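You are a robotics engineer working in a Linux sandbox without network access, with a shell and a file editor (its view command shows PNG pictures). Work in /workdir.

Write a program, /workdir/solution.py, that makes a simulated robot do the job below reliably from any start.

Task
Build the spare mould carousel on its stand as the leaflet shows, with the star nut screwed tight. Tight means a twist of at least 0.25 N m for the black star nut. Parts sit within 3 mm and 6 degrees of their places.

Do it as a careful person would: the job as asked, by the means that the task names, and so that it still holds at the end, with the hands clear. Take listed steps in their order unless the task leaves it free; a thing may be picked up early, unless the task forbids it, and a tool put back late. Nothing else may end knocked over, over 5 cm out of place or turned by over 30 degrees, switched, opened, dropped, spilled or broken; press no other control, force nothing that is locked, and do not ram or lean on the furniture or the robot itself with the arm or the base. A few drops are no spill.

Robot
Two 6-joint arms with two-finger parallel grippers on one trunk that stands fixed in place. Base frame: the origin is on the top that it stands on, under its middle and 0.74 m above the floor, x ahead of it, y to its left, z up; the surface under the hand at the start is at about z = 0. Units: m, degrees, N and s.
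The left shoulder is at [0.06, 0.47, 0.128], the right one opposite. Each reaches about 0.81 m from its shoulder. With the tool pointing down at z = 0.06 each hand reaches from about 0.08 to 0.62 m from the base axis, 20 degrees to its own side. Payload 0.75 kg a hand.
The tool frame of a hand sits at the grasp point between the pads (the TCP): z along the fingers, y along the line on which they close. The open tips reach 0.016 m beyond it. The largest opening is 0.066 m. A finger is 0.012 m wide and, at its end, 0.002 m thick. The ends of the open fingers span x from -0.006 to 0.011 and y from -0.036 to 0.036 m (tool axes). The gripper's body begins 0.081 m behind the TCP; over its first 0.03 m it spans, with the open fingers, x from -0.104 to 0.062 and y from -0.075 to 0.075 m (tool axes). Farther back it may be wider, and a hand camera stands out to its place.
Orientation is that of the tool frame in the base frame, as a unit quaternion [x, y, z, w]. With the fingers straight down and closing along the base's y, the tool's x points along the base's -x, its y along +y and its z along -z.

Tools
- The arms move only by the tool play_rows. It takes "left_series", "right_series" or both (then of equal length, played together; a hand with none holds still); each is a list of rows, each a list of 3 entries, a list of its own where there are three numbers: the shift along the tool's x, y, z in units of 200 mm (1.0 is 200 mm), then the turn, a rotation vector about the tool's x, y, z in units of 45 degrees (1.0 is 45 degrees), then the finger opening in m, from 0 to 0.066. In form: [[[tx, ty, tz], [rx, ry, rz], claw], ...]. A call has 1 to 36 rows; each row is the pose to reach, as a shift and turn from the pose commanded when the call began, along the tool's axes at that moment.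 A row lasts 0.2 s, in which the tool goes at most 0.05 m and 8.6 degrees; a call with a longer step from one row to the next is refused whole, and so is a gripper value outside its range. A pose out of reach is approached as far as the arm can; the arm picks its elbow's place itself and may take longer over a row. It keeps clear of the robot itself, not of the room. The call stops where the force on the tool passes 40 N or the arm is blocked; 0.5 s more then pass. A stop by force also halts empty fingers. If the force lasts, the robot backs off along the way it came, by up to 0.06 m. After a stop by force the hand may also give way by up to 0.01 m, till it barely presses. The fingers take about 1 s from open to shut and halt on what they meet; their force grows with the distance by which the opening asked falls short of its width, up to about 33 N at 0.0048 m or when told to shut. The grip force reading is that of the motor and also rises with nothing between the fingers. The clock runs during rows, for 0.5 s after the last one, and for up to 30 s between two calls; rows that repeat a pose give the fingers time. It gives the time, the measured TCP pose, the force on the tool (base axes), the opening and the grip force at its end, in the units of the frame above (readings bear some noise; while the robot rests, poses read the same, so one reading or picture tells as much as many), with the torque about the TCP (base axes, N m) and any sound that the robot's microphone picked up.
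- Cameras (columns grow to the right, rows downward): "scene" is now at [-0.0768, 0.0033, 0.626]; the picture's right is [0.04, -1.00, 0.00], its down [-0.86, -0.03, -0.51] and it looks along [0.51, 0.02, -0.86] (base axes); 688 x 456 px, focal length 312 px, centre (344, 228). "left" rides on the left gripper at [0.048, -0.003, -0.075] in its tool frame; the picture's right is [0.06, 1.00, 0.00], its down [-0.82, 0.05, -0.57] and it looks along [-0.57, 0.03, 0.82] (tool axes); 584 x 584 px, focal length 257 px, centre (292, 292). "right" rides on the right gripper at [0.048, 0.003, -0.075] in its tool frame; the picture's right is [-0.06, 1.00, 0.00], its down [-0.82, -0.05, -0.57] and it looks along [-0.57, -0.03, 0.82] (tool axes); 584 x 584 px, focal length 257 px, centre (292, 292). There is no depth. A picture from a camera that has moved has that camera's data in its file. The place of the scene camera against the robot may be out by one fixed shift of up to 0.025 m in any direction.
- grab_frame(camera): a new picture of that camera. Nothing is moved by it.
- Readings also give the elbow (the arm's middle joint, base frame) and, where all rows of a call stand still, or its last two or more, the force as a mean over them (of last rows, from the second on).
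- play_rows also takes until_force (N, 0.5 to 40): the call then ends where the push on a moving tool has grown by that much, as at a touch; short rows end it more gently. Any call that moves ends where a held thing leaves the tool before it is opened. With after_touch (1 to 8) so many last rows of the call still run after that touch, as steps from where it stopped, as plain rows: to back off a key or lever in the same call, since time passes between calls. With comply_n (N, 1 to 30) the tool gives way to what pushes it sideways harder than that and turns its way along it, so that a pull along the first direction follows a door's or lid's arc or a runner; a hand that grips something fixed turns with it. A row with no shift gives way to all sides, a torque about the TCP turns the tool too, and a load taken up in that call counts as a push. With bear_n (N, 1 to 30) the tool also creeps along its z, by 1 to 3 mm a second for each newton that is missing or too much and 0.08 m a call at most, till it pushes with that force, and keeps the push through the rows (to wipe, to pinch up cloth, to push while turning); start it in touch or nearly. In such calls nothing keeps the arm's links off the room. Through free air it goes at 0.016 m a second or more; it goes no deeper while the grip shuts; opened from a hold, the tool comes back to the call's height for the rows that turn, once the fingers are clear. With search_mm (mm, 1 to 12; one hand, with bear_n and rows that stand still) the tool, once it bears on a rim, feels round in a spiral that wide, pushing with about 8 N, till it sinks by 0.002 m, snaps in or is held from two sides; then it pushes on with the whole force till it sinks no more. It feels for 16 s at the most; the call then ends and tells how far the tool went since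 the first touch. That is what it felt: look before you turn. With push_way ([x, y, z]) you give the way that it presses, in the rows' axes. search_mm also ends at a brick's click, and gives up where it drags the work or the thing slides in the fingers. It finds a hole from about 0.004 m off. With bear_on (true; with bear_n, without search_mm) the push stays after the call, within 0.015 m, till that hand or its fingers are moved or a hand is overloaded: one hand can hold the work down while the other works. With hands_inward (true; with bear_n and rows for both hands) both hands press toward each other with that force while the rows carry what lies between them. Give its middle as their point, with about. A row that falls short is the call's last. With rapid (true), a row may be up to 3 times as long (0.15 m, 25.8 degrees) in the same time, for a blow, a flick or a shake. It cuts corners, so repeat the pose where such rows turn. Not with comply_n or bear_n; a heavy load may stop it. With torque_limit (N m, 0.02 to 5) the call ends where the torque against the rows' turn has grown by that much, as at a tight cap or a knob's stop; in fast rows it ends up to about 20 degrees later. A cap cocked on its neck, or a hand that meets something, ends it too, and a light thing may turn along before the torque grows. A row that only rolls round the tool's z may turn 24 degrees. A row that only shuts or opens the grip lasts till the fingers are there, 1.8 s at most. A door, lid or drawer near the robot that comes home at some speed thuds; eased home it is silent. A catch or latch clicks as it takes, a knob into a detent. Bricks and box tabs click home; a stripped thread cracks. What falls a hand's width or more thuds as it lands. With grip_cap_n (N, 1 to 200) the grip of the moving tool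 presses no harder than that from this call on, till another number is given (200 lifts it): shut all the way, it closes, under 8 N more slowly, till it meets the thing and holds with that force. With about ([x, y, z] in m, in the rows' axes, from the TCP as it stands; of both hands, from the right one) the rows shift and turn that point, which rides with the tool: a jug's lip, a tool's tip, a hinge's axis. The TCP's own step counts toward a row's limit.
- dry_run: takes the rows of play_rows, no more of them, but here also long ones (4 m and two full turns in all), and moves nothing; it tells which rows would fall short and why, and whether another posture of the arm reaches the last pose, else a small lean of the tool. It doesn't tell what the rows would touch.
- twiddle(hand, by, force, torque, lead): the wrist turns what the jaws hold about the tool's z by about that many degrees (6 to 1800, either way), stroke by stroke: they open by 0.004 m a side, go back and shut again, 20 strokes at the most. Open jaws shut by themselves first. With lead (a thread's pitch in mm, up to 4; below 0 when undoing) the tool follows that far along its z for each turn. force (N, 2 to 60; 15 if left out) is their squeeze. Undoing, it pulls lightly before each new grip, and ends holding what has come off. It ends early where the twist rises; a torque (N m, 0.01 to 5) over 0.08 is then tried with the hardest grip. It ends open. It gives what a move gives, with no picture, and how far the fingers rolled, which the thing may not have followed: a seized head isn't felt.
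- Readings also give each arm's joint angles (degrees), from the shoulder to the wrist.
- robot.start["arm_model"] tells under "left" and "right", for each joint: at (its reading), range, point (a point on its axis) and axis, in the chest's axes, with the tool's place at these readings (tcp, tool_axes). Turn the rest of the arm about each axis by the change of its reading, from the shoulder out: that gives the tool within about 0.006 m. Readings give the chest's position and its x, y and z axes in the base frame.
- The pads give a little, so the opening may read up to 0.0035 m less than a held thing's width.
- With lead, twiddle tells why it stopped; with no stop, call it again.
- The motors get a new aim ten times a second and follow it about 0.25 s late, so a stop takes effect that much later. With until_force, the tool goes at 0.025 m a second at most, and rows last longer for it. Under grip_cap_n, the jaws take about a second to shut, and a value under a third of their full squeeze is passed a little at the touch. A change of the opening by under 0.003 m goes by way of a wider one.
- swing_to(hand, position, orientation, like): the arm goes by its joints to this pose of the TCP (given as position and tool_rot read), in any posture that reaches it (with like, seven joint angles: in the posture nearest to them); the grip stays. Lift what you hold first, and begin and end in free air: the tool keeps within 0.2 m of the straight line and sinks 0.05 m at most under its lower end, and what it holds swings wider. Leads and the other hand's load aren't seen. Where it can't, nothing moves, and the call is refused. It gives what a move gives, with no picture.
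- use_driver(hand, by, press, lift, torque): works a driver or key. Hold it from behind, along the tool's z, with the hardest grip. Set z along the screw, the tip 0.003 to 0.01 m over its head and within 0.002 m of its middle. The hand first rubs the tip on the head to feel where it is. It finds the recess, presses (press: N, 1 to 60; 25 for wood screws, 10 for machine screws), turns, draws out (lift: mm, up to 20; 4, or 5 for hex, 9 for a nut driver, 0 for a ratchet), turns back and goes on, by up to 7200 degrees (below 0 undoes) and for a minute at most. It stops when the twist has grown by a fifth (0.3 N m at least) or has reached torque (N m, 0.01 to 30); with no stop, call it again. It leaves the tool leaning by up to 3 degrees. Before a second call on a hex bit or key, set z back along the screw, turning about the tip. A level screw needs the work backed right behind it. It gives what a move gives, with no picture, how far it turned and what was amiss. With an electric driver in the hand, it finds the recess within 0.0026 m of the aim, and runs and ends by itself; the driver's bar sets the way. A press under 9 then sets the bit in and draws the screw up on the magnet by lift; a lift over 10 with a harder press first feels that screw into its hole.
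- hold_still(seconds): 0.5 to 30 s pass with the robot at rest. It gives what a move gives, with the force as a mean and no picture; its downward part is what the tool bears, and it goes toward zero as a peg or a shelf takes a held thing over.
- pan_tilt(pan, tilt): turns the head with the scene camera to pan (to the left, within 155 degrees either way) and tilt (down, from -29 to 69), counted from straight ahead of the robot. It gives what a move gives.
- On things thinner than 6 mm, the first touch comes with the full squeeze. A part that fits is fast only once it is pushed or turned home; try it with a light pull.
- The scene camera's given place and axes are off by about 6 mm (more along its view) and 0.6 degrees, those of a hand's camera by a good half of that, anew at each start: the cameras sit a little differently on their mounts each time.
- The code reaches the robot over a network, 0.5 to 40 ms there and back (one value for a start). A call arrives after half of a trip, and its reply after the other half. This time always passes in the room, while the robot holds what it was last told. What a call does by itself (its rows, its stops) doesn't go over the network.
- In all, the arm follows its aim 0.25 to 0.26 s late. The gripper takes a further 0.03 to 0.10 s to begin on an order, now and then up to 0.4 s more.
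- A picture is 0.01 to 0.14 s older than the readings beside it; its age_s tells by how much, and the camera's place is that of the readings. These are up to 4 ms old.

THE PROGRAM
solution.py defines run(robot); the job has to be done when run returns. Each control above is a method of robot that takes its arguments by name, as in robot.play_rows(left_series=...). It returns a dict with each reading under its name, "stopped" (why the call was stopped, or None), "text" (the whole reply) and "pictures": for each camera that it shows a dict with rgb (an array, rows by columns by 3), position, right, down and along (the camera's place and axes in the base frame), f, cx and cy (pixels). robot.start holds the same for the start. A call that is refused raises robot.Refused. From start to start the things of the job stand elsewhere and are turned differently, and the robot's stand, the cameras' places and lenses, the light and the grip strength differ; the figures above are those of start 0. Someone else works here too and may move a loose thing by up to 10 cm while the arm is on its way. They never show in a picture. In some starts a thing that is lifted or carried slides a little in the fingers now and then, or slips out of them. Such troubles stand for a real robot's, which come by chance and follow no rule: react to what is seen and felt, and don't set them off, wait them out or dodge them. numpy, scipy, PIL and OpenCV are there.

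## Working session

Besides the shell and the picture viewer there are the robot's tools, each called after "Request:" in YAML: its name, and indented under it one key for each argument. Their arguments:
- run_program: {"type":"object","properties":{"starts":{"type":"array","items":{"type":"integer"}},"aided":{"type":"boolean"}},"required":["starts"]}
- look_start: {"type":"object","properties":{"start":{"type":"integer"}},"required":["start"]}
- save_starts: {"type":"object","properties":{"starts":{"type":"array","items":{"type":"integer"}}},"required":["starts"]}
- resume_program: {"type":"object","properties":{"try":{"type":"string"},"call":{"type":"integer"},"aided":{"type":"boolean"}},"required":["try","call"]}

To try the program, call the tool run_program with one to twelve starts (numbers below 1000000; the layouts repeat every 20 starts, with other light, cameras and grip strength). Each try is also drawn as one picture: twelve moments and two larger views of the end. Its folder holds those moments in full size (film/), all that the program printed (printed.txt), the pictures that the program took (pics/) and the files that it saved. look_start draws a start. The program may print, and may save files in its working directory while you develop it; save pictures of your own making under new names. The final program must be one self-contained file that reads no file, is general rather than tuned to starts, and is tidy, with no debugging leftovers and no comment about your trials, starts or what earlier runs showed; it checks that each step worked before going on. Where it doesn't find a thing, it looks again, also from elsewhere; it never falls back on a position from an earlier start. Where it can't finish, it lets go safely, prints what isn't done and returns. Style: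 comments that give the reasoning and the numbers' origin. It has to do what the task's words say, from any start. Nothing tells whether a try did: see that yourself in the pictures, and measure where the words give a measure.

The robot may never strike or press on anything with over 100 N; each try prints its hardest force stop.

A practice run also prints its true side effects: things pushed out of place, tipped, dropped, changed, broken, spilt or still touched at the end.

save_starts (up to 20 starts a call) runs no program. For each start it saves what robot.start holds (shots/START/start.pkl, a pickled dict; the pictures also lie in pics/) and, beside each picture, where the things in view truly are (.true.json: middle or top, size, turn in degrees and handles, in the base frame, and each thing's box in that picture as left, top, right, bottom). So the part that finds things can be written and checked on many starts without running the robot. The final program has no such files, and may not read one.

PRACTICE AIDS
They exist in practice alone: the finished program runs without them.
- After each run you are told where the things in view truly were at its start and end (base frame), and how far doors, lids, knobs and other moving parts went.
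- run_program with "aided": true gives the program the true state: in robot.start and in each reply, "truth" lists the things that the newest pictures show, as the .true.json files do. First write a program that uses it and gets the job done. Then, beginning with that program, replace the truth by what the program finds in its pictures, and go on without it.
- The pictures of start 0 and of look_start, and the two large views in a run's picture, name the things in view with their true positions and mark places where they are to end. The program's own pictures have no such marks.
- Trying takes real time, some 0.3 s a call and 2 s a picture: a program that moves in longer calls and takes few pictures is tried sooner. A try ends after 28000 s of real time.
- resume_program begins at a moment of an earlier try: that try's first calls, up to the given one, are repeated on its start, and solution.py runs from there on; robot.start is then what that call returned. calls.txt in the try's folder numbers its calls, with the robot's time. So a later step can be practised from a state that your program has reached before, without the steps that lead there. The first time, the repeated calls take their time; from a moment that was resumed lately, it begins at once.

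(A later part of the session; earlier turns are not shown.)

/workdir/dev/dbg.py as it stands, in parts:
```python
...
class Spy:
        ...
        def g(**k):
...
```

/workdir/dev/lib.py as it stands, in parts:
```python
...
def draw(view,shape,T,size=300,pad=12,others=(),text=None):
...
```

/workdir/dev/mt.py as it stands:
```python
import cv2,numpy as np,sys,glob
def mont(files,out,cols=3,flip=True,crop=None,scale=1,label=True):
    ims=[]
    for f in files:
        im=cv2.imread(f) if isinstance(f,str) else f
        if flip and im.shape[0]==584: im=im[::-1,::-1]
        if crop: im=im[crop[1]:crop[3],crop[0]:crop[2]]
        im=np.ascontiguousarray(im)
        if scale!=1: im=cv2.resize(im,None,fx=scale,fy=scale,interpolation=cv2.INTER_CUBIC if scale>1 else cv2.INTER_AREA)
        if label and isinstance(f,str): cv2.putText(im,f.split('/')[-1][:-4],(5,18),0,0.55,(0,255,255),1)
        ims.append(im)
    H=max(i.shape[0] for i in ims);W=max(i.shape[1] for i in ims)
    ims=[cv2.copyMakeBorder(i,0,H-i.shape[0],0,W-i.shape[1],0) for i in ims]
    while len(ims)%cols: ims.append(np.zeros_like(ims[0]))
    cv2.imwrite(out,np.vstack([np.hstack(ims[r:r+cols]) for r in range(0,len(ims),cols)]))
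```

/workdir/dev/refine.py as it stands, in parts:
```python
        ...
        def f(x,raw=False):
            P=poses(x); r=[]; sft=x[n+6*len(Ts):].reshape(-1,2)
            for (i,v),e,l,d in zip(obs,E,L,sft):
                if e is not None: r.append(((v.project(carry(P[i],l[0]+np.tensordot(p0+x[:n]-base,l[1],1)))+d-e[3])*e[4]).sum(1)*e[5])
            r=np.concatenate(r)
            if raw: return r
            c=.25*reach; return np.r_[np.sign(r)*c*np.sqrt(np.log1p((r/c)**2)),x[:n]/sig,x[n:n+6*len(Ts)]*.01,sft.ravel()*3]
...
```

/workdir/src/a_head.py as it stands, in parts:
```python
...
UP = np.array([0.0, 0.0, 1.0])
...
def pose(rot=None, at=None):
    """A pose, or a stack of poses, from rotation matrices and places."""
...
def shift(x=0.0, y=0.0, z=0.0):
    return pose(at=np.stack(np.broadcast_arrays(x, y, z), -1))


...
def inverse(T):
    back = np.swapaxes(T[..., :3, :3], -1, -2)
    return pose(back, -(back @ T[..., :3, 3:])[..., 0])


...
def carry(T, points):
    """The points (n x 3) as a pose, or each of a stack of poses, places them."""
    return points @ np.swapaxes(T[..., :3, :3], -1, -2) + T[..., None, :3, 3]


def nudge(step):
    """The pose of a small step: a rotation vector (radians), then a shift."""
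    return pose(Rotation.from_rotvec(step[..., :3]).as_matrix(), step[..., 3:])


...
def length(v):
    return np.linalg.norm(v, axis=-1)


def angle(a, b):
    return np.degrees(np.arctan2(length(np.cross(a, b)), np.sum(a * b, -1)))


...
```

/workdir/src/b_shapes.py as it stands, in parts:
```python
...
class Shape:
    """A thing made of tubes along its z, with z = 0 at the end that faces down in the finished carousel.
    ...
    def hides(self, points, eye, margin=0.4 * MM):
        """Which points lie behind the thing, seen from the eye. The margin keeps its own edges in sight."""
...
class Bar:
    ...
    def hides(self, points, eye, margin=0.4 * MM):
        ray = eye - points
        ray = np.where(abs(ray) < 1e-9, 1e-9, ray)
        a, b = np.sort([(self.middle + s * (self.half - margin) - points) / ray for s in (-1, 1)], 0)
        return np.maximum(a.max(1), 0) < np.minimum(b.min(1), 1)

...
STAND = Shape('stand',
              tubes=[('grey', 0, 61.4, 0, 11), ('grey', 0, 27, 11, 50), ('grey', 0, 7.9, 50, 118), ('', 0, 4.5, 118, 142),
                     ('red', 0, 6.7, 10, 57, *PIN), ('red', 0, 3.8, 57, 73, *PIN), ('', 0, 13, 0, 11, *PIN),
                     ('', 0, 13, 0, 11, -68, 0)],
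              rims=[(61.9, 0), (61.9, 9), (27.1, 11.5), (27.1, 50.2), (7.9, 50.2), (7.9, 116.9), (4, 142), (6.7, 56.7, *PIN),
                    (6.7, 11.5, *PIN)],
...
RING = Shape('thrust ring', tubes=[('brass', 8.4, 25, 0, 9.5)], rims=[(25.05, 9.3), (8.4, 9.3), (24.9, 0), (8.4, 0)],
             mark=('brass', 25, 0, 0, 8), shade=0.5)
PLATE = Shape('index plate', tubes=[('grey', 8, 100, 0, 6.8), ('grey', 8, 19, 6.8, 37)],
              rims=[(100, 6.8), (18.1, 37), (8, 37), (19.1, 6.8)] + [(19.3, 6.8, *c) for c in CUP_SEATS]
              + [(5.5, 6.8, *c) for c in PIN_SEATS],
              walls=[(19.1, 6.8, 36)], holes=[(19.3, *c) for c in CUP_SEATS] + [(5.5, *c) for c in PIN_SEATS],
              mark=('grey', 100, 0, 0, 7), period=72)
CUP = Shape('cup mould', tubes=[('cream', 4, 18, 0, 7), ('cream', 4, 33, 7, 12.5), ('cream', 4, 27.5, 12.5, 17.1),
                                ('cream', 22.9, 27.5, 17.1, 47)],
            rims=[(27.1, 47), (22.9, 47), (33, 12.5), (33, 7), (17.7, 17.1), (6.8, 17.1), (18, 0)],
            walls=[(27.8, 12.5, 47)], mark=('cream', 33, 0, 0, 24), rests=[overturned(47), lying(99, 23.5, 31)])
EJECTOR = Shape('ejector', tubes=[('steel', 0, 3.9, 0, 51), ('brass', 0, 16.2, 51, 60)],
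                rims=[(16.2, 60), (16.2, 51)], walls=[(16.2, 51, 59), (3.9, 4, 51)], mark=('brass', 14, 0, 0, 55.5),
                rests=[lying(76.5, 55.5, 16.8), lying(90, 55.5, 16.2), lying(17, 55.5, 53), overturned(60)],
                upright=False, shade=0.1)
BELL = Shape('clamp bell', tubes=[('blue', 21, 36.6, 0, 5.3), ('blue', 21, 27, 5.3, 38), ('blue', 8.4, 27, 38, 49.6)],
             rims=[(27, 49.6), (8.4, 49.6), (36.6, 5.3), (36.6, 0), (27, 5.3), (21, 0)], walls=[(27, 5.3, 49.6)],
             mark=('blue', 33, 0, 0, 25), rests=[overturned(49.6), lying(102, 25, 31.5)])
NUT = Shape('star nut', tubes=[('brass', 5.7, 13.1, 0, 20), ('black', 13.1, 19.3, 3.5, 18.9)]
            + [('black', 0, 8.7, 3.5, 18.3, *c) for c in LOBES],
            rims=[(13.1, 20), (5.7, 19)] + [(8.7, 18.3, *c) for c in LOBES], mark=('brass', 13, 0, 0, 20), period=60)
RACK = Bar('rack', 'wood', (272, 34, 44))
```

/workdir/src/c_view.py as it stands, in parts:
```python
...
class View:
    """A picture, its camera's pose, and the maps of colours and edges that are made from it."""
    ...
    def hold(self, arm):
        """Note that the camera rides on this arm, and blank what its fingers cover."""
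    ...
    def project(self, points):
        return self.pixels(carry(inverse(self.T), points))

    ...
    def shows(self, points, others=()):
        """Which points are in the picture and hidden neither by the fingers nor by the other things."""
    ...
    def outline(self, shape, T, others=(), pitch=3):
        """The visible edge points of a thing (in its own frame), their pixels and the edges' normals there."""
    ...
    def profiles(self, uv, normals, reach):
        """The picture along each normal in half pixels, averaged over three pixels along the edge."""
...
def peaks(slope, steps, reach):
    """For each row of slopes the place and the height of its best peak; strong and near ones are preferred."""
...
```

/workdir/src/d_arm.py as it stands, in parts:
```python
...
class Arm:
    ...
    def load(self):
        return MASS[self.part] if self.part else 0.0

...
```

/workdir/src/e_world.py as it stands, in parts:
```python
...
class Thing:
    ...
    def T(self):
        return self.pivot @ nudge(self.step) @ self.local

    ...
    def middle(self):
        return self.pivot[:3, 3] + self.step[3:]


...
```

```bash
cd /workdir/runs; for i in 20 21 22; do echo == $i; grep -E "PLAN|TROUBLE|SEARCH|>>|REFUSED|Error|cpu" 012_start$i/log.txt | cut -c1-170; done
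```

```text
== 20
 26 PLAN cup mould [ 0.42 -0.02  0.02] right tilt 15 cost 0.8282 [ 0.54 -0.36  0.  ]
 39 PLAN cup mould [0.2  0.02 0.02] right tilt 15 cost 0.7111 [ 0.08 -0.1   0.  ]
 51 PLAN star nut [0.39 0.16 0.01] left tilt 0 cost 0.6059 [0.36 0.3  0.  ]
 64 PLAN thrust ring [0.5  0.39 0.  ] left tilt 12 cost 2.415 final
 82 PLAN thrust ring [0.32 0.05 0.05] right tilt 25 cost 6.259 final
101 PLAN index plate [0.17 0.25 0.02] left tilt 0 cost 0.5796 final
118 PLAN cup mould [ 0.2  -0.15  0.02] left tilt 30 cost 0.4676 final
132 PLAN cup mould [ 0.54 -0.36  0.02] right tilt 15 cost 0.5837 final
150 PLAN cup mould [ 0.32 -0.12  0.02] right tilt 30 cost 1.199 final
170 PLAN cup mould [ 0.3  -0.21  0.02] right tilt 15 cost 1.45 final
189 PLAN cup mould [ 0.08 -0.1   0.02] left tilt 15 cost 3.194 final
211 PLAN ejector [ 0.15 -0.28  0.01] right tilt 35 cost 1.231 final
230 PLAN ejector [0.11 0.   0.01] right tilt 65 cost 1.72 final
246 PLAN ejector [ 0.59 -0.29  0.01] right tilt 65 cost 2.008 final
266 PLAN ejector [ 0.12 -0.18  0.01] right tilt 65 cost 2.193 final
285 PLAN ejector [ 0.49 -0.25  0.01] right tilt 77 cost 5.602 [ 0.34 -0.22  0.  ]
300 PLAN ejector [ 0.32 -0.2   0.  ] right tilt 45 cost 3.136 final
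320 TROUBLE there is no way to take a ejector
320 TROUBLE there is no way to take a ejector
320 TROUBLE there is no way to take a ejector
320 TROUBLE there is no way to take a ejector
320 TROUBLE there is no way to take a ejector
320 TROUBLE there is no way to take a ejector
321 cpu 176.7 time 830.9
== 21
 25 PLAN ejector [ 0.39 -0.03  0.01] right tilt 55 cost 2.037 [ 0.44 -0.26  0.  ]
 42 PLAN ejector [ 0.32 -0.02  0.02] right tilt 65 cost 2.741 [ 0.34 -0.12  0.  ]
 56 PLAN thrust ring [0.59 0.39 0.  ] left tilt 12 cost 2.683 final
 80 PLAN index plate [0.18 0.21 0.02] left tilt 0 cost 0.2683 final
 98 PLAN cup mould [ 0.15 -0.14  0.02] left tilt 30 cost 0.4668 final
118 PLAN cup mould [ 0.28 -0.21  0.02] right tilt 15 cost 0.5648 final
126    >> play_rows {} stopped in row 8 (right hand): the held thing left the tool; the commanded pose is now the measured one | right joints allow a turn about the tool'
126 TROUBLE the cup mould has slipped out of the fingers
127 SEARCH [('cup mould', 4)]
130 PLAN cup mould [ 0.5  -0.38  0.02] right tilt 15 cost 0.3142 final
144 PLAN cup mould [ 0.47 -0.16  0.02] right tilt 30 cost 0.5874 final
170 PLAN cup mould [0.11 0.02 0.02] left tilt 30 cost 0.9766 final
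188 PLAN cup mould [ 0.28 -0.21  0.02] right tilt 30 cost 4.951 final
204 PLAN ejector [ 0.17 -0.29  0.01] right tilt 35 cost 0.8715 final
221 PLAN ejector [ 0.42 -0.24  0.01] right tilt 45 cost 1.282 final
237 PLAN ejector [ 0.36 -0.14  0.01] right tilt 55 cost 1.497 final
257 PLAN ejector [ 0.26 -0.1   0.01] right tilt 65 cost 4.051 final
305 TROUBLE the ejector does not go in
317 PLAN ejector [ 0.18 -0.2   0.01] right tilt 35 cost 2.92 final
334 PLAN ejector [ 0.3  -0.37  0.01] right tilt 105 cost 5.114 [ 0.32 -0.22  0.  ]
348 PLAN ejector [ 0.3  -0.2   0.01] right tilt 35 cost 3.015 final
368 SEARCH [('ejector', 3)]
406 TROUBLE no ejector is in sight
406 SEARCH [('ejector', 3)]
445 TROUBLE no ejector is in sight
445 SEARCH [('ejector', 3)]
484 TROUBLE no ejector is in sight
484 SEARCH [('ejector', 3)]
523 TROUBLE no ejector is in sight
524 cpu 312.4 time 1418
== 22
 26 PLAN cup mould [0.22 0.1  0.02] left tilt 0 cost 0.6354 [0.14 0.14 0.  ]
 39 PLAN cup mould [0.43 0.05 0.02] right tilt 30 cost 1.264 [ 0.46 -0.22  0.  ]
 54 PLAN thrust ring [0.6  0.33 0.  ] left tilt 25 cost 3.004 final
 72 PLAN index plate [0.26 0.28 0.02] left tilt 0 cost 0.2623 final
 91 PLAN cup mould [ 0.12 -0.01  0.02] left tilt 15 cost 0.2604 final
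105 PLAN cup mould [0.14 0.14 0.02] left tilt 15 cost 0.293 final
119 PLAN cup mould [ 0.07 -0.14  0.02] left tilt 15 cost 0.3992 final
135 PLAN cup mould [ 0.46 -0.22  0.02] right tilt 15 cost 0.5289 final
152 PLAN cup mould [ 0.44 -0.08  0.02] right tilt 30 cost 2.078 final
168 PLAN ejector [ 0.13 -0.32  0.01] right tilt 45 cost 1.01 final
185 PLAN ejector [ 0.39 -0.18  0.01] right tilt 65 cost 1.703 final
205 PLAN ejector [ 0.54 -0.32  0.01] right tilt 65 cost 3.407 final
224 PLAN ejector [0.33 0.46 0.03] left tilt 20 cost 3.471 final
228 TROUBLE the ejector is not where it was
228 PLAN ejector [ 0.6  -0.25  0.01] right tilt 65 cost 5.729 final
229 TROUBLE no free way
229 PLAN ejector [ 0.6  -0.25  0.01] right tilt 105 cost 4.729 [ 0.13 -0.22  0.  ]
244 PLAN ejector [ 0.16 -0.23  0.01] right tilt 55 cost 3.7 final
260 PLAN ejector [ 0.37 -0.34  0.01] right tilt 77 cost 7.707 [ 0.13 -0.22  0.  ]
275 SEARCH [('ejector', 4)]
277 PLAN ejector [ 0.16 -0.22  0.01] right tilt 45 cost 3.149 final
297 SEARCH [('ejector', 3)]
334 TROUBLE no ejector is in sight
334 SEARCH [('ejector', 3)]
376 TROUBLE there is no way to take a ejector
376 TROUBLE there is no way to take a ejector
376 TROUBLE there is no way to take a ejector
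377 cpu 251.7 time 1053
```

```bash
cd /workdir/runs; sed -n '/^ 64 PLAN/,/^118 PLAN/p' 012_start20/log.txt | cut -c1-150; echo; for i in 20 21 22; do echo == $i; grep -A30 -E "PLAN ejector" 012_start$i/log.txt | grep -E "held|sinks|placed" | cut -c1-110 | head -42; done
```

```text
 64 PLAN thrust ring [0.5  0.39 0.  ] left tilt 12 cost 2.415 final
 66   look left step [-0.07 -0.   -0.   -0.05  0.81  0.06] ri8/1 | map 16
 66 pick thrust ring moved [-0.53 -0.11 -0.04] room 0.8174
 68 at [-0.62  0.29 -1.27]
 69 grip 0.0491
 72 held 1 (0.79, 0.96, array([ 0.1 , -0.56,  0.05,  0.59, -0.81, -5.05]))
 72   look left step [ 0.15 -0.06  0.02 -0.36  0.15  0.54] st7/1 | map 15
 74 held 1 (0.84, 1.0, array([-0.04, -0.12,  0.02,  0.09,  0.01, -0.05]))
 74   look left step [ 0.16 -0.03  0.06 -0.18  0.54  0.54] st7/1 | map 15
 78 sinks 58.8 [ 0.07 -0.05 59.42]
 79 sinks -1 [ 0.12 -1.34  0.74]
 82   look left step [ 0.03 -0.05  0.07 -0.12 -0.12  0.22] st7/1 ri10/0 | map 16
 82 placed True [-0.06  0.17  2.07  1.57  0.19 -2.37]
 82 PLAN thrust ring [0.32 0.05 0.05] right tilt 25 cost 6.259 final
 85   look right step [-0.06 -0.01 -0.03 -0.21  0.04 -0.09] st6/1 ri9/2 | map 16
 85 pick thrust ring moved [-0.12  1.15  2.56] room 0.4236
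 89 at [-0.03 -0.79 -0.64]
 90 grip 0.049
 93 held 2 (0.68, 0.96, array([ 1.48,  0.5 ,  0.54, -0.28,  0.15,  0.13]))
 93   look right step [-0.21  0.1  -0.07 -0.02  0.    0.75] st7/2 | map 15
 97 sinks 58.8 [-0.    0.68 60.34]
 98 sinks -1 [0.3  1.1  1.26]
101   look right step [-0.06  0.1  -0.01  0.05  0.09  0.55] st7/2 ri9/0 | map 16
101 placed True [-0.04 -0.24  0.91 -0.9   0.69 -1.84]
101 PLAN index plate [0.17 0.25 0.02] left tilt 0 cost 0.5796 final
104   look left step [ 0.06  0.09 -0.06  0.58 -0.74  0.01] pl8/1 | map 16
104 pick index plate moved [-1.04  0.04 -0.04] room 2.524
107 at [-0.3  -0.36  0.75]
108 grip 0.0396
111 held 1 (0.72, 1.0, array([-0.04,  0.25, -0.03, -0.42, -0.06,  0.52]))
111   look left step [ 0.12  0.01  0.15 -0.34 -0.28 -0.05]  | map 15
113 sinks 48.8 [-0.11 -0.   48.78]
114 sinks 3.8 [-0.26  0.1   6.42]
115 sinks -1 [-0.36 -0.17  1.43]
118   look left step [ 0.06 -0.02  0.08 -0.32 -0.33  0.33] pl9/0 | map 16
118 placed True [-0.06 -0.05 -0.54  0.15 -0.23  0.08]
118 PLAN cup mould [ 0.2  -0.15  0.02] left tilt 30 cost 0.4676 final

== 20
220 held 1 (0.83, 0.6, array([-0.56, -1.16,  0.28,  1.57, -0.8 , -0.19]))
226 sinks 42 [ 0.11  0.3  42.87]
227 sinks 37 [ 0.17  0.73 38.68]
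230 placed True [-0.33  0.08 -7.51  0.38  0.18 -0.57]
238 held 1 (0.89, 0.6, array([ 1.59,  4.59, -0.39, -3.17,  1.2 , -1.  ]))
242 sinks 42 [-1.3  -0.35 43.91]
243 sinks 37 [-1.43  0.06 38.37]
246 placed False [0. 0. 0. 0. 0. 0.]
255 held 1 (0.75, 0.75, array([ 0.24, -0.72, -0.1 , -4.96,  1.63,  0.2 ]))
257 held 1 (0.73, 0.75, array([-0.06, -0.19, -0.01,  0.17,  0.1 ,  0.07]))
262 sinks 42 [ 1.02 -1.95 43.02]
263 sinks 37 [ 1.33 -2.15 37.04]
266 placed False [0. 0. 0. 0. 0. 0.]
277 held 1 (0.93, 0.64, array([-0.42,  4.5 , -0.24, -2.83, -0.31, -0.64]))
281 sinks 42 [ 0.17  0.11 44.33]
282 sinks 37 [-0.96 -0.11 36.76]
285 placed False [0. 0. 0. 0. 0. 0.]
295 held 1 (0.79, 0.86, array([-0.56,  4.  , -0.01, -1.44, -0.41,  0.37]))
297 sinks -0.5 [0.11 0.77 0.25]
300 placed True [-3.51 -0.42  0.26  8.98 -0.99 -0.74]
308 held 1 (0.9, 0.7, array([-0.1 , -0.44,  0.02, -0.37, -0.09, -0.01]))
311 sinks 42 [ 0.18 -0.47 40.18]
312 sinks 37 [-0.25 -0.11 37.37]
315 placed True [ 0.41 -0.08  3.93  1.32  0.32 -0.95]
== 21
 37 held 1 (0.82, 0.98, array([-1.03,  5.94,  0.49, -4.04, -0.66, -1.83]))
 39 sinks -0.5 [0.   0.44 1.35]
 42 placed True [-0.13  4.64  0.03 -2.95  0.01 -0.47]
 51 held 1 (0.93, 0.85, array([-1.44, -5.81,  0.4 ,  0.32, -1.02,  1.63]))
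 53 sinks -0.5 [0.98 1.74 4.9 ]
 56 placed True [ 0.41 -1.19 -0.12 -0.18  1.65 -3.37]
 68 held 1 (0.72, 0.96, array([-0.63,  0.39,  0.3 ,  0.1 , -0.54, -3.77]))
 76 sinks 58.8 [ 0.59 -0.53 60.14]
 77 sinks -1 [ 0.34 -0.58  2.39]
 80 placed True [-0.    0.2   0.02  0.37 -0.09 -1.51]
 88 held 1 (0.78, 1.0, array([-0.07,  0.03,  0.05, -0.35,  0.36,  0.48]))
 93 sinks 48.8 [ 0.23 -0.52 50.31]
 94 sinks 3.8 [-0.3  -0.33  6.24]
 95 sinks -1 [-0.18 -0.38  1.95]
213 held 1 (0.9, 0.5, array([-0.16, -0.24,  0.08,  0.68, -0.16,  0.08]))
217 sinks 42 [ 0.05 -0.22 41.67]
218 sinks 37 [-0.03 -0.06 38.32]
221 placed True [-0.18  0.11 -5.78  0.8  -0.35 -0.03]
229 held 1 (0.93, 0.75, array([-0.82, -2.98,  0.24,  3.24, -0.74,  0.68]))
233 sinks 42 [-0.49  0.31 43.6 ]
234 sinks 37 [ 0.63  0.84 37.14]
237 placed False [0. 0. 0. 0. 0. 0.]
246 held 1 (0.88, 0.65, array([ 1.08,  3.69, -0.06, -1.17,  0.42, -2.31]))
253 sinks 42 [ 0.01  0.41 44.2 ]
254 sinks 37 [-0.2  -0.07 39.9 ]
257 placed False [0. 0. 0. 0. 0. 0.]
265 held 1 (0.79, 0.51, array([ 0.89,  0.37, -0.15, -7.82,  3.46, -0.84]))
267 held 1 (0.74, 0.41, array([-0.26, -0.01,  0.07, -0.23, -0.  ,  0.04]))
270 sinks 42 [-0.35  0.59 49.63]
272 held 2 (0.62, 0.2, array([-0.06, -0.08,  0.  , -0.2 ,  0.11,  0.14]))
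273 sinks 42 [ 1.17  1.38 49.77]
279 held 2 (0.56, 0.4, array([-2.67, -7.79,  0.04, 12.  , -4.27,  2.78]))
281 sinks 42 [-2.47  2.65 45.87]
285 held 2 (0.54, 0.46, array([-0.73, -0.14,  0.3 ,  3.22, -1.51, -0.39]))
287 sinks 42 [-1.17  1.84 51.49]
289 held 2 (0.55, 0.54, array([ 0.64, -0.54, -0.48,  1.85, -0.16,  0.34]))
292 sinks 42 [-0.81  2.43 50.84]
296 held 2 (0.64, 0.62, array([ 3.63,  9.76, -0.31, -8.32,  3.13,  0.21]))
300 sinks 42 [ 1.6   2.1  51.89]
303 held 2 (0.67, 0.66, array([ 0.04, -0.04, -0.03,  0.63, -0.23,  0.38]))
304 sinks 42 [-0.86  3.62 51.71]
307 held 2 (0.56, 0.86, array([ 0.34,  0.05, -0.03,  7.16, -1.6 ,  1.23]))
== 22
176 held 1 (0.92, 0.6, array([-0.27, -0.25,  0.12,  0.2 , -0.13, -0.31]))
181 sinks 42 [ 1.    0.52 44.05]
182 sinks 37 [ 0.65  0.13 38.01]
185 placed True [ 0.34 -0.08 -0.09  1.25  0.42 -0.67]
194 held 1 (0.89, 0.74, array([-0.11, -1.31,  0.09, -5.36, -0.18,  0.37]))
196 held 1 (0.88, 0.7, array([ 0.04, -0.  , -0.  ,  0.2 , -0.08, -0.13]))
201 sinks 42 [ 0.94 -2.08 43.46]
202 sinks 37 [ 1.54 -1.05 39.84]
205 placed False [0. 0. 0. 0. 0. 0.]
214 held 1 (0.72, 0.71, array([-0.2 , -0.45,  0.  , -6.25,  0.38, -0.2 ]))
216 held 1 (0.93, 0.62, array([ 0.  , -0.97,  0.02,  1.53, -0.14,  0.21]))
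220 sinks 42 [ 1.18 -1.19 42.76]
221 sinks 37 [ 0.92 -1.61 37.81]
224 placed False [ 0.  0.  0. -0.  0.  0.]
239 held 1 (0.82, 0.72, array([-0.32,  0.35, -0.05, -0.86, -0.32, -0.3 ]))
241 sinks -0.5 [ 1.04 -2.39 -0.45]
244 placed False [0. 0. 0. 0. 0. 0.]
253 held 1 (0.79, 0.63, array([ 1.09,  4.82,  0.07, -3.73,  0.76, -1.45]))
256 sinks 42 [-1.02  1.43 45.16]
257 sinks 37 [ 1.22  0.91 37.61]
260 placed False [0. 0. 0. 0. 0. 0.]
270 held 1 (0.82, 0.71, array([ 0.47,  4.3 , -0.07, -3.08,  0.43, -0.02]))
272 sinks -0.5 [-0.11 -0.7  -0.83]
275 placed False [0. 0. 0. 0. 0. 0.]
286 held 1 (0.9, 0.65, array([-0.3 , -0.9 ,  0.15,  1.35, -0.24, -0.03]))
290 sinks 42 [-0.17  0.44 42.63]
291 sinks 37 [ 0.24 -0.39 38.25]
294 placed True [ 0.09 -0.11  2.29  0.25 -0.46 -0.33]
```

```bash
cd /workdir; cat > dev/rl.py <<'EOF'
from lib import *
import os,re
SH={s.name:s for s in (STAND,RING,PLATE,CUP,EJECTOR,BELL,NUT,RACK)}
def frames(run):
    """call number -> picture file"""
    calls=pickle.load(open(f'/workdir/runs/{run}/calls.pkl','rb'))
    ns=[int(l.split()[0]) for l in open(f'/workdir/runs/{run}/calls.txt') if 'grab_frame' in l]
    fs=sorted((f for f in glob.glob(f'/workdir/runs/{run}/pics/*.png') if not os.path.basename(f).startswith('000')),key=lambda f:int(os.path.basename(f).split('_')[0]))
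    return dict(zip(ns[-len(fs):],fs))
class FakeArm: pass
def load_view(run,n,fr=None):
    fr=fr or frames(run); d=pickle.load(open(f'/workdir/runs/{run}/v{n:03d}.pkl','rb')); T=d['T']
    rgb=cv2.imread(fr[n])[:,:,::-1].copy(); H,W=rgb.shape[:2]
    v=View(dict(rgb=rgb,f=d['f'],cx=W/2,cy=H/2,right=T[:3,0],down=T[:3,1],along=T[:3,2],position=T[:3,3]),d['bench']); v.d=d
    if d['tool'] is not None:
        a=FakeArm(); a.read=np.zeros(6); a.load=0; a.opening=d['opening']; a.mount=d['mount']; a.part=None; a.name=d['name']
        a.true=lambda *x:0; a.forward=lambda q:d['tool']; v.hold(a)
    v.held=[(SH[s],T) for s,T in d['held']]; v.things=[(SH[s],T,k) for s,T,k in d['things']]
    return v
EOF
cat > dev/t20.py <<'EOF'
from rl import *
ims=[]
for run,ns in(('012_start21',(213,229,246,265,272,279,296,303)),('012_start22',(176,194,214,253))):
    fr=frames(run)
    for n in ns:
        v=load_view(run,n,fr); s,T=v.held[0]
        tr=min((t for t in v.d['truth'] if 'ejector' in t['name']),key=lambda t:length(np.array(t['centre'])-T[:3,3]))
        print(n,'mid',carry(T,s.middle[None])[0]*1e3-np.array(tr['centre'])*1e3,'tilt',angle(T[:3,2],UP).round(1),tr['tilt'],'head in tool',(inverse(v.tool)@T@shift(z=.0555))[:3,3]*1e3)
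        ims.append(draw(v,s,T,size=340,pad=8,text=str(n)))
mont(ims,'/workdir/view/a.png',cols=4,flip=False)
EOF
cd dev; python3 t20.py
```

```text
213 mid [ 3.5283  3.0988 -0.5022] tilt 1.1 1 head in tool [ 1.9768  0.2761 11.7028]
229 mid [3.4949 2.1787 0.0184] tilt 3.8 3 head in tool [ 1.5318  0.3244 10.9835]
246 mid [ 4.9776  1.5963 -2.0625] tilt 3.9 1 head in tool [ 3.8547  0.1277 14.6291]
265 mid [ 8.1838 -4.9474 -0.5507] tilt 0.9 0 head in tool [7.0099 0.3579 4.1115]
272 mid [ 9.6502 -4.4646 -0.1721] tilt 0.3 1 head in tool [7.0818 0.6755 3.6749]
279 mid [3.2743 2.0379 2.1687] tilt 8.3 1 head in tool [3.1644 0.4355 7.0733]
296 mid [0.9645 4.1715 1.1326] tilt 10.4 15 head in tool [ 0.7852  0.1854 12.3776]
303 mid [-0.1035  5.3833  1.8658] tilt 0.2 6 head in tool [ 0.1025  0.1937 12.7046]
176 mid [-1.6935  1.6165 -0.4222] tilt 1.0 0 head in tool [ 3.0295 -0.4127 11.3563]
194 mid [ 2.626  -2.3817 -0.0524] tilt 1.3 0 head in tool [5.9456 1.0189 5.4282]
214 mid [ 2.0905 -3.072  -0.9556] tilt 0.4 1 head in tool [6.654  0.688  5.8233]
253 mid [-2.1408  2.2365 -3.2639] tilt 4.9 0 head in tool [ 4.5845  0.1732 14.0942]
```

View /workdir/view/a.png

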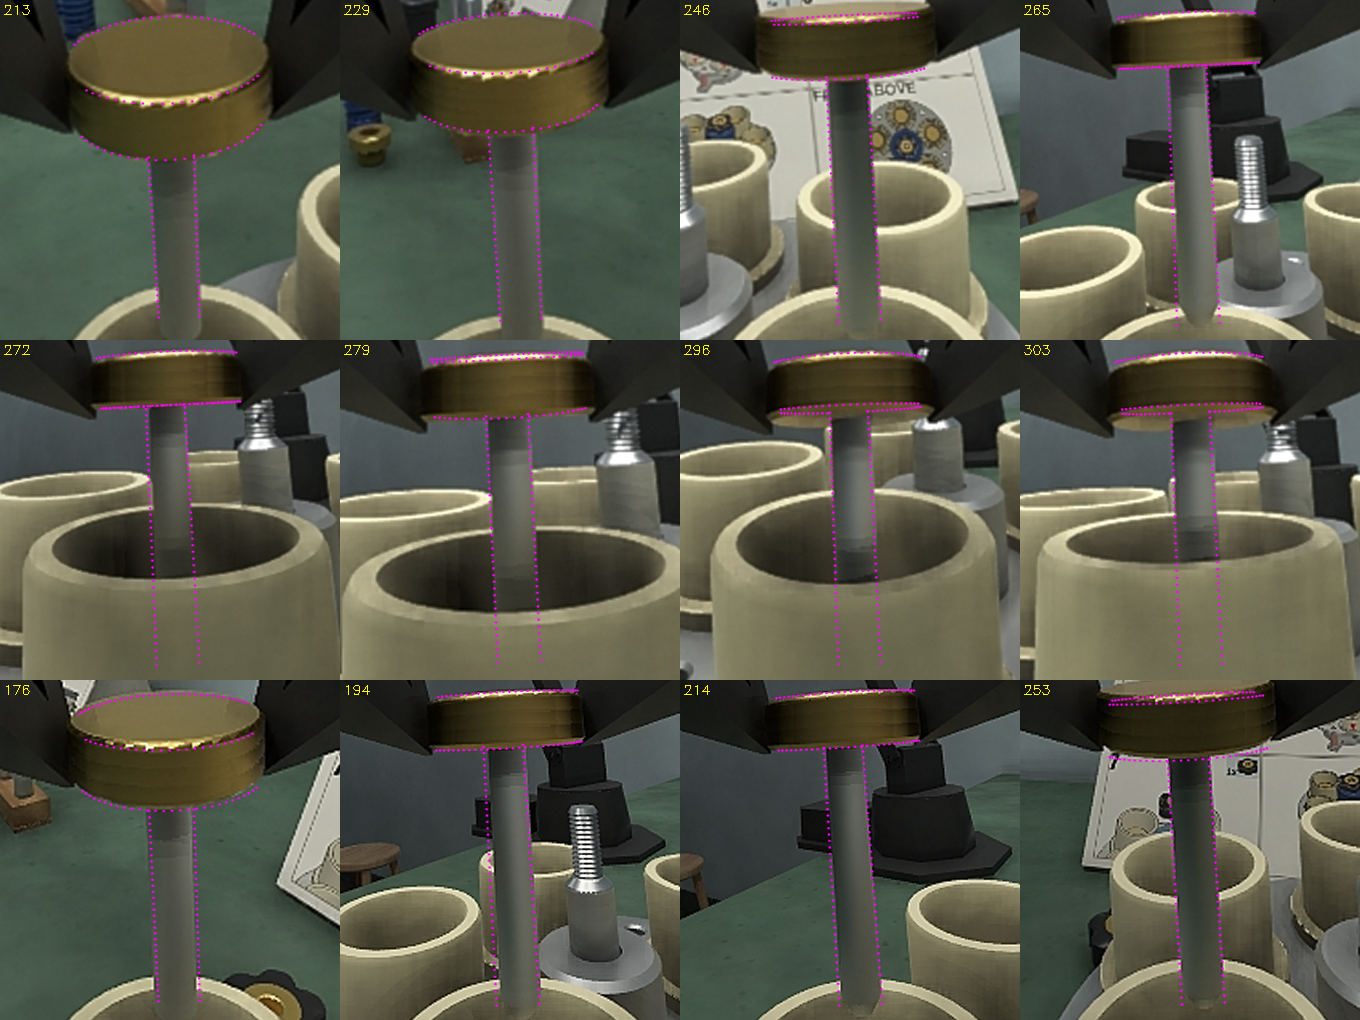

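```bash
cd /workdir; cat dev/refine.py; sed -n '/^315 placed/,$p' runs/012_start20/log.txt | head -8 | cut -c1-200; sed -n '/^348 PLAN/,/^372/p' runs/012_start21/log.txt | tail -8| cut -c1-200; python3 -c "
import sys; sys.path.insert(0,'/workdir/dev')
from mt import mont
import glob
a=sorted(glob.glob('runs/012_start20/o*.jpg'))[-3:]; b=[f for f in sorted(glob.glob('runs/012_start21/o*.jpg')) if 362<int(f[-7:-4])<369][-3:]
mont(a+b,'/workdir/view/a.png',scale=0.8)"
```

```text
from lib import *
from scipy.optimize import least_squares
np.set_printoptions(precision=2)
def load_views(name):
    Vs,Th=pickle.load(open(name,'rb')); out={}
    def get(k):
        if k not in out:
            rgb,T,f,fi,b=Vs[k]; v=View(dict(rgb=rgb,f=f,cx=rgb.shape[1]/2,cy=rgb.shape[0]/2,right=T[:3,0],down=T[:3,1],along=T[:3,2],position=T[:3,3]),b); v.fingers=fi; out[k]=v
        return out[k]
    return get,Th
def refine(make,p,items,free,others,rounds=(5,4,3,2,2),sig=2.0):
    """items: [(T,[views])]; free: mask of pose dofs; every view may shift a little"""
    p=np.array(p,float); p0=p.copy(); Ts=[T for T,_ in items]; n=len(p); free=np.array(free,float)
    obs=[(i,v) for i,(_,V) in enumerate(items) for v in V]; x=np.zeros(n+6*len(Ts)+2*len(obs))
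    def poses(x): return [pose(at=T[:3,3])@nudge(x[n+6*i:][:6]*free*[.0175,.0175,.0175,1e-3,1e-3,1e-3])@pose(T[:3,:3]) for i,T in enumerate(Ts)]
    for reach in rounds:
        sh=make(p0+x[:n]); P=poses(x); E=[]
        for i,v in obs:
            T=P[i]; eye=(inverse(T)@v.T)[:3,3]; pitch=3*length(eye-sh.middle)/v.f; pts,ways=sh.outline(eye,pitch)
            keep=~sh.hides(pts,eye)&v.shows(carry(T,pts),others(T)); _,uv,nr=v.outline(sh,T,others(T))
            if len(uv)<8: E.append(None); continue
            pr,st=v.profiles(uv,nr,reach); off,s=peaks(length((pr[:,2:]-pr[:,:-2])*[sh.shade,1,1]),st[1:-1],reach)
            E.append((eye,pitch,keep,uv+off[:,None]*nr,nr,np.clip((s-2)/10,0,1)**.5))
        base=p0+x[:n]; eps=1e-5; S=[make(base+eps*e) for e in np.eye(n)]
        L=[None if e is None else (sh.outline(e[0],e[1])[0][e[2]],np.array([(s.outline(e[0],e[1])[0][e[2]]-sh.outline(e[0],e[1])[0][e[2]])/eps for s in S])) for e in E]
        def f(x,raw=False):
            P=poses(x); r=[]; sft=x[n+6*len(Ts):].reshape(-1,2)
            for (i,v),e,l,d in zip(obs,E,L,sft):
                if e is not None: r.append(((v.project(carry(P[i],l[0]+np.tensordot(p0+x[:n]-base,l[1],1)))+d-e[3])*e[4]).sum(1)*e[5])
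            r=np.concatenate(r)
            if raw: return r
            c=.25*reach; return np.r_[np.sign(r)*c*np.sqrt(np.log1p((r/c)**2)),x[:n]/sig,x[n:n+6*len(Ts)]*.01,sft.ravel()*3]
        x=least_squares(f,x,max_nfev=5).x
    print('params',p0+x[:n],'median px %.2f'%np.median(abs(f(x,True))),len(obs),'views')
    return make(p0+x[:n]),poses(x)
315 placed True [ 0.41 -0.08  3.93  1.32  0.32 -0.95]
318   look left step [-0.   -0.05 -0.07  0.23  0.03 -0.56] pl9/1 mo9/4 mo9/2 mo9/2 mo9/1 mo9/2 ej10/1 | map 16
320   look left step [-0.05 -0.07  0.1   0.03 -0.2  -0.01] pl7/1 mo9/3 mo8/2 mo9/1 mo9/1 mo9/1 ej9/1 ej10/0 ej10/0 ej10/0 | map 16
320 TROUBLE there is no way to take a ejector
320 TROUBLE there is no way to take a ejector
320 TROUBLE there is no way to take a ejector
320 TROUBLE there is no way to take a ejector
320 TROUBLE there is no way to take a ejector
361 sinks 42 [-0.58  0.5  42.62]
362 sinks 37 [-0.89 -0.34 37.17]
365   look right step [-0.03  0.16 -0.15 -0.28 -0.21  0.17] mo9/1 mo9/1 mo9/2 mo9/1 mo9/1 ej7/0 ej10/0 | map 16
365 placed True [-0.21  0.01 -6.71  0.07  0.04 -0.82]
368   look left step [-0.04  0.02 -0.17 -0.08 -0.44 -0.38] pl10/1 mo8/2 mo9/3 mo9/1 mo9/2 mo8/3 ej10/0 ej10/1 ej10/1 | map 14
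368 SEARCH [('ejector', 3)]
370   look left step [-0.07  0.05 -0.11  0.02 -0.47 -0.19] nu8/1 pl8/1 mo8/1 mo8/2 mo8/1 mo7/1 mo8/3 ej10/2 ej10/1 ej10/2 | map 14
372   look scene step [ 0.1  -0.59  0.07  5.05  1.67  2.97]  | map 14
```

View /workdir/view/a.png

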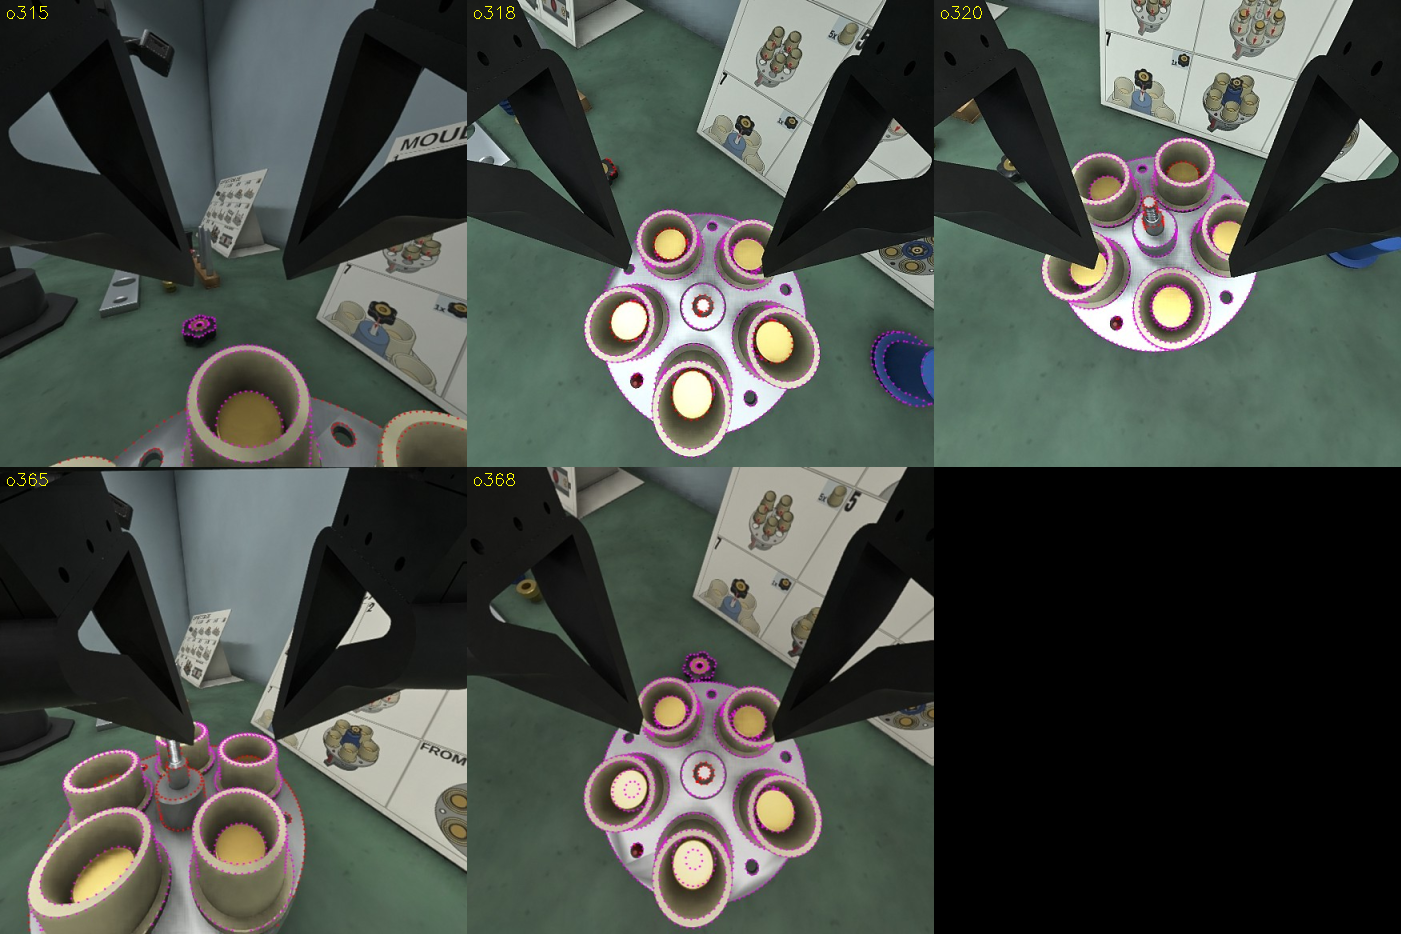

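```bash
cd /workdir/dev; cat > t21.py <<'EOF'
from rl import *
ims=[]
for run,ns in(('012_start20',(66,72,82,93)),('012_start21',(58,68,80,88)),('011_start0',(79,85,93,101))):
    fr=frames(run)
    for n in ns:
        if n not in fr: n=min(fr,key=lambda k:abs(k-n))
        v=load_view(run,n,fr); s,T=v.held[0] if v.held else [(s,T) for s,T,k in v.things if s is RING][0]
        im=draw(v,s,T,size=340,pad=8,text=str(n)); ims.append(im)
mont(ims,'/workdir/view/a.png',cols=4,flip=False)
EOF
python3 t21.py
```

```text
(no output)
```

View /workdir/view/a.png

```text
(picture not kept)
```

```bash
cd /workdir/dev; cat > t22.py <<'EOF'
from rl import *
from scipy.optimize import least_squares
np.set_printoptions(precision=2)
RUNS=['011_start0','012_start20','012_start21','012_start22']
def gather(shape,runs=RUNS,near=.19):
    out=[]
    for run in runs:
        fr=frames(run)
        for n in fr:
            if not os.path.exists(f'/workdir/runs/{run}/v{n:03d}.pkl'): continue
            d=pickle.load(open(f'/workdir/runs/{run}/v{n:03d}.pkl','rb'))
            c=[(T,'held') for s,T in d['held'] if s==shape.name]+[(T,'map') for s,T,k in d['things'] if s==shape.name and k and length(T[:3,3]-d['T'][:3,3])<near]
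            for T,kind in c: out.append((run,n,T,kind))
    return out
def refine2(make,p,items,rounds=(6,4,3,2,2),sig=1.5):
    """items: (view,T,sigmas6 (deg,mm; base axes),others)"""
    p=np.array(p,float); p0=p.copy(); n=len(p); m=len(items); x=np.zeros(n+6*m); U=np.array([.01745]*3+[1e-3]*3)
    S=np.concatenate([[sig]*n]+[it[2] for it in items])
    for reach in rounds:
      for it_ in range(2):
        p=p0+x[:n]; sh=make(p); eps=1e-4; Ss=[make(p+eps*e) for e in np.eye(n)]; H=np.diag(1/S**2); g=-x/S**2; res=[]; P=[]
        for i,(v,T0,_,oth) in enumerate(items):
            mid=pose(at=carry(T0,sh.middle[None])[0]); f=lambda s:mid@nudge(s*U)@inverse(mid)@T0
            s=x[n+6*i:][:6]; T=f(s); P.append(T); eye=(inverse(T)@v.T)[:3,3]; pitch=3*length(eye-sh.middle)/v.f
            pts,_=sh.outline(eye,pitch); keep=~sh.hides(pts,eye)&v.shows(carry(T,pts),oth); _,uv,nr=v.outline(sh,T,oth)
            if len(uv)<10: continue
            pr,st=v.profiles(uv,nr,reach); off,sg=peaks(length((pr[:,2:]-pr[:,:-2])*[sh.shade,1,1]),st[1:-1],reach)
            w=np.clip((sg-2)/10,0,1)/(1+(off/(.3*reach))**2)
            cols=[]
            for s2 in Ss:
                q=s2.outline(eye,pitch)[0]
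                cols.append(((v.project(carry(T,q[keep]))-uv)*nr).sum(1)/eps if len(q)==len(pts) else np.zeros(len(uv)))
            cols+=[((v.project(carry(f(s+1e-4*e),pts[keep]))-uv)*nr).sum(1)/1e-4 for e in np.eye(6)]
            J=np.array(cols).T; idx=np.r_[np.arange(n),n+6*i+np.arange(6)]
            H[np.ix_(idx,idx)]+=J.T@(J*w[:,None]); g[idx]+=J.T@(w*off); res.append(np.mean((abs(off)<1)&(sg>3.5)))
        x+=np.linalg.solve(H,g)
    print('params',p0+x[:n],'edges',np.round(res,2),np.mean(res).round(3))
    return make(p0+x[:n]),P
if __name__=='__main__':
    items=[]
    for run,n,T,kind in gather(RING):
        v=load_view(run,n)
        items.append((v,T,[2,2,.1,3,3,3] if kind=='held' else [.3,.3,.1,2,2,.4],[(s,U) for s,U,k in v.things if s is STAND and kind=='map']))
        if kind=='map' and T[2,3]>.04: T[2,3]=.0503
    for shade in (.5,.15):
        def make(p): return Shape('r',tubes=[('brass',p[2]-.2,p[0]-.2,0.2,9.8)],rims=[(p[0],p[1]),(p[2],p[3]),(p[4],p[5]),(p[6],p[7])],mark=('brass',25,0,0,8),shade=shade)
        sh,P=refine2(make,[24.6,9.7,8.8,9.7,24.6,.5,8.4,.8],items)
        if shade==.5: mont([draw(it[0],sh,T,size=270,pad=8,others=it[3]) for it,T in zip(items,P)][:20],'/workdir/view/a.png',cols=5,flip=False)
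EOF
python3 t22.py
```

```text
params [24.68  9.99  9.5  10.09 24.81  0.34  8.47  1.29] edges [0.89 0.9  0.96 0.92 0.9  0.94 0.91 0.92 0.92 0.87 0.97 0.96 1.  ] 0.928
params [24.73 10.04  8.48  8.79 24.67  0.28  8.61  1.3 ] edges [0.92 0.79 0.95 0.9  0.9  0.94 0.91 0.91 0.94 0.93 0.96 0.93 0.96] 0.917
```

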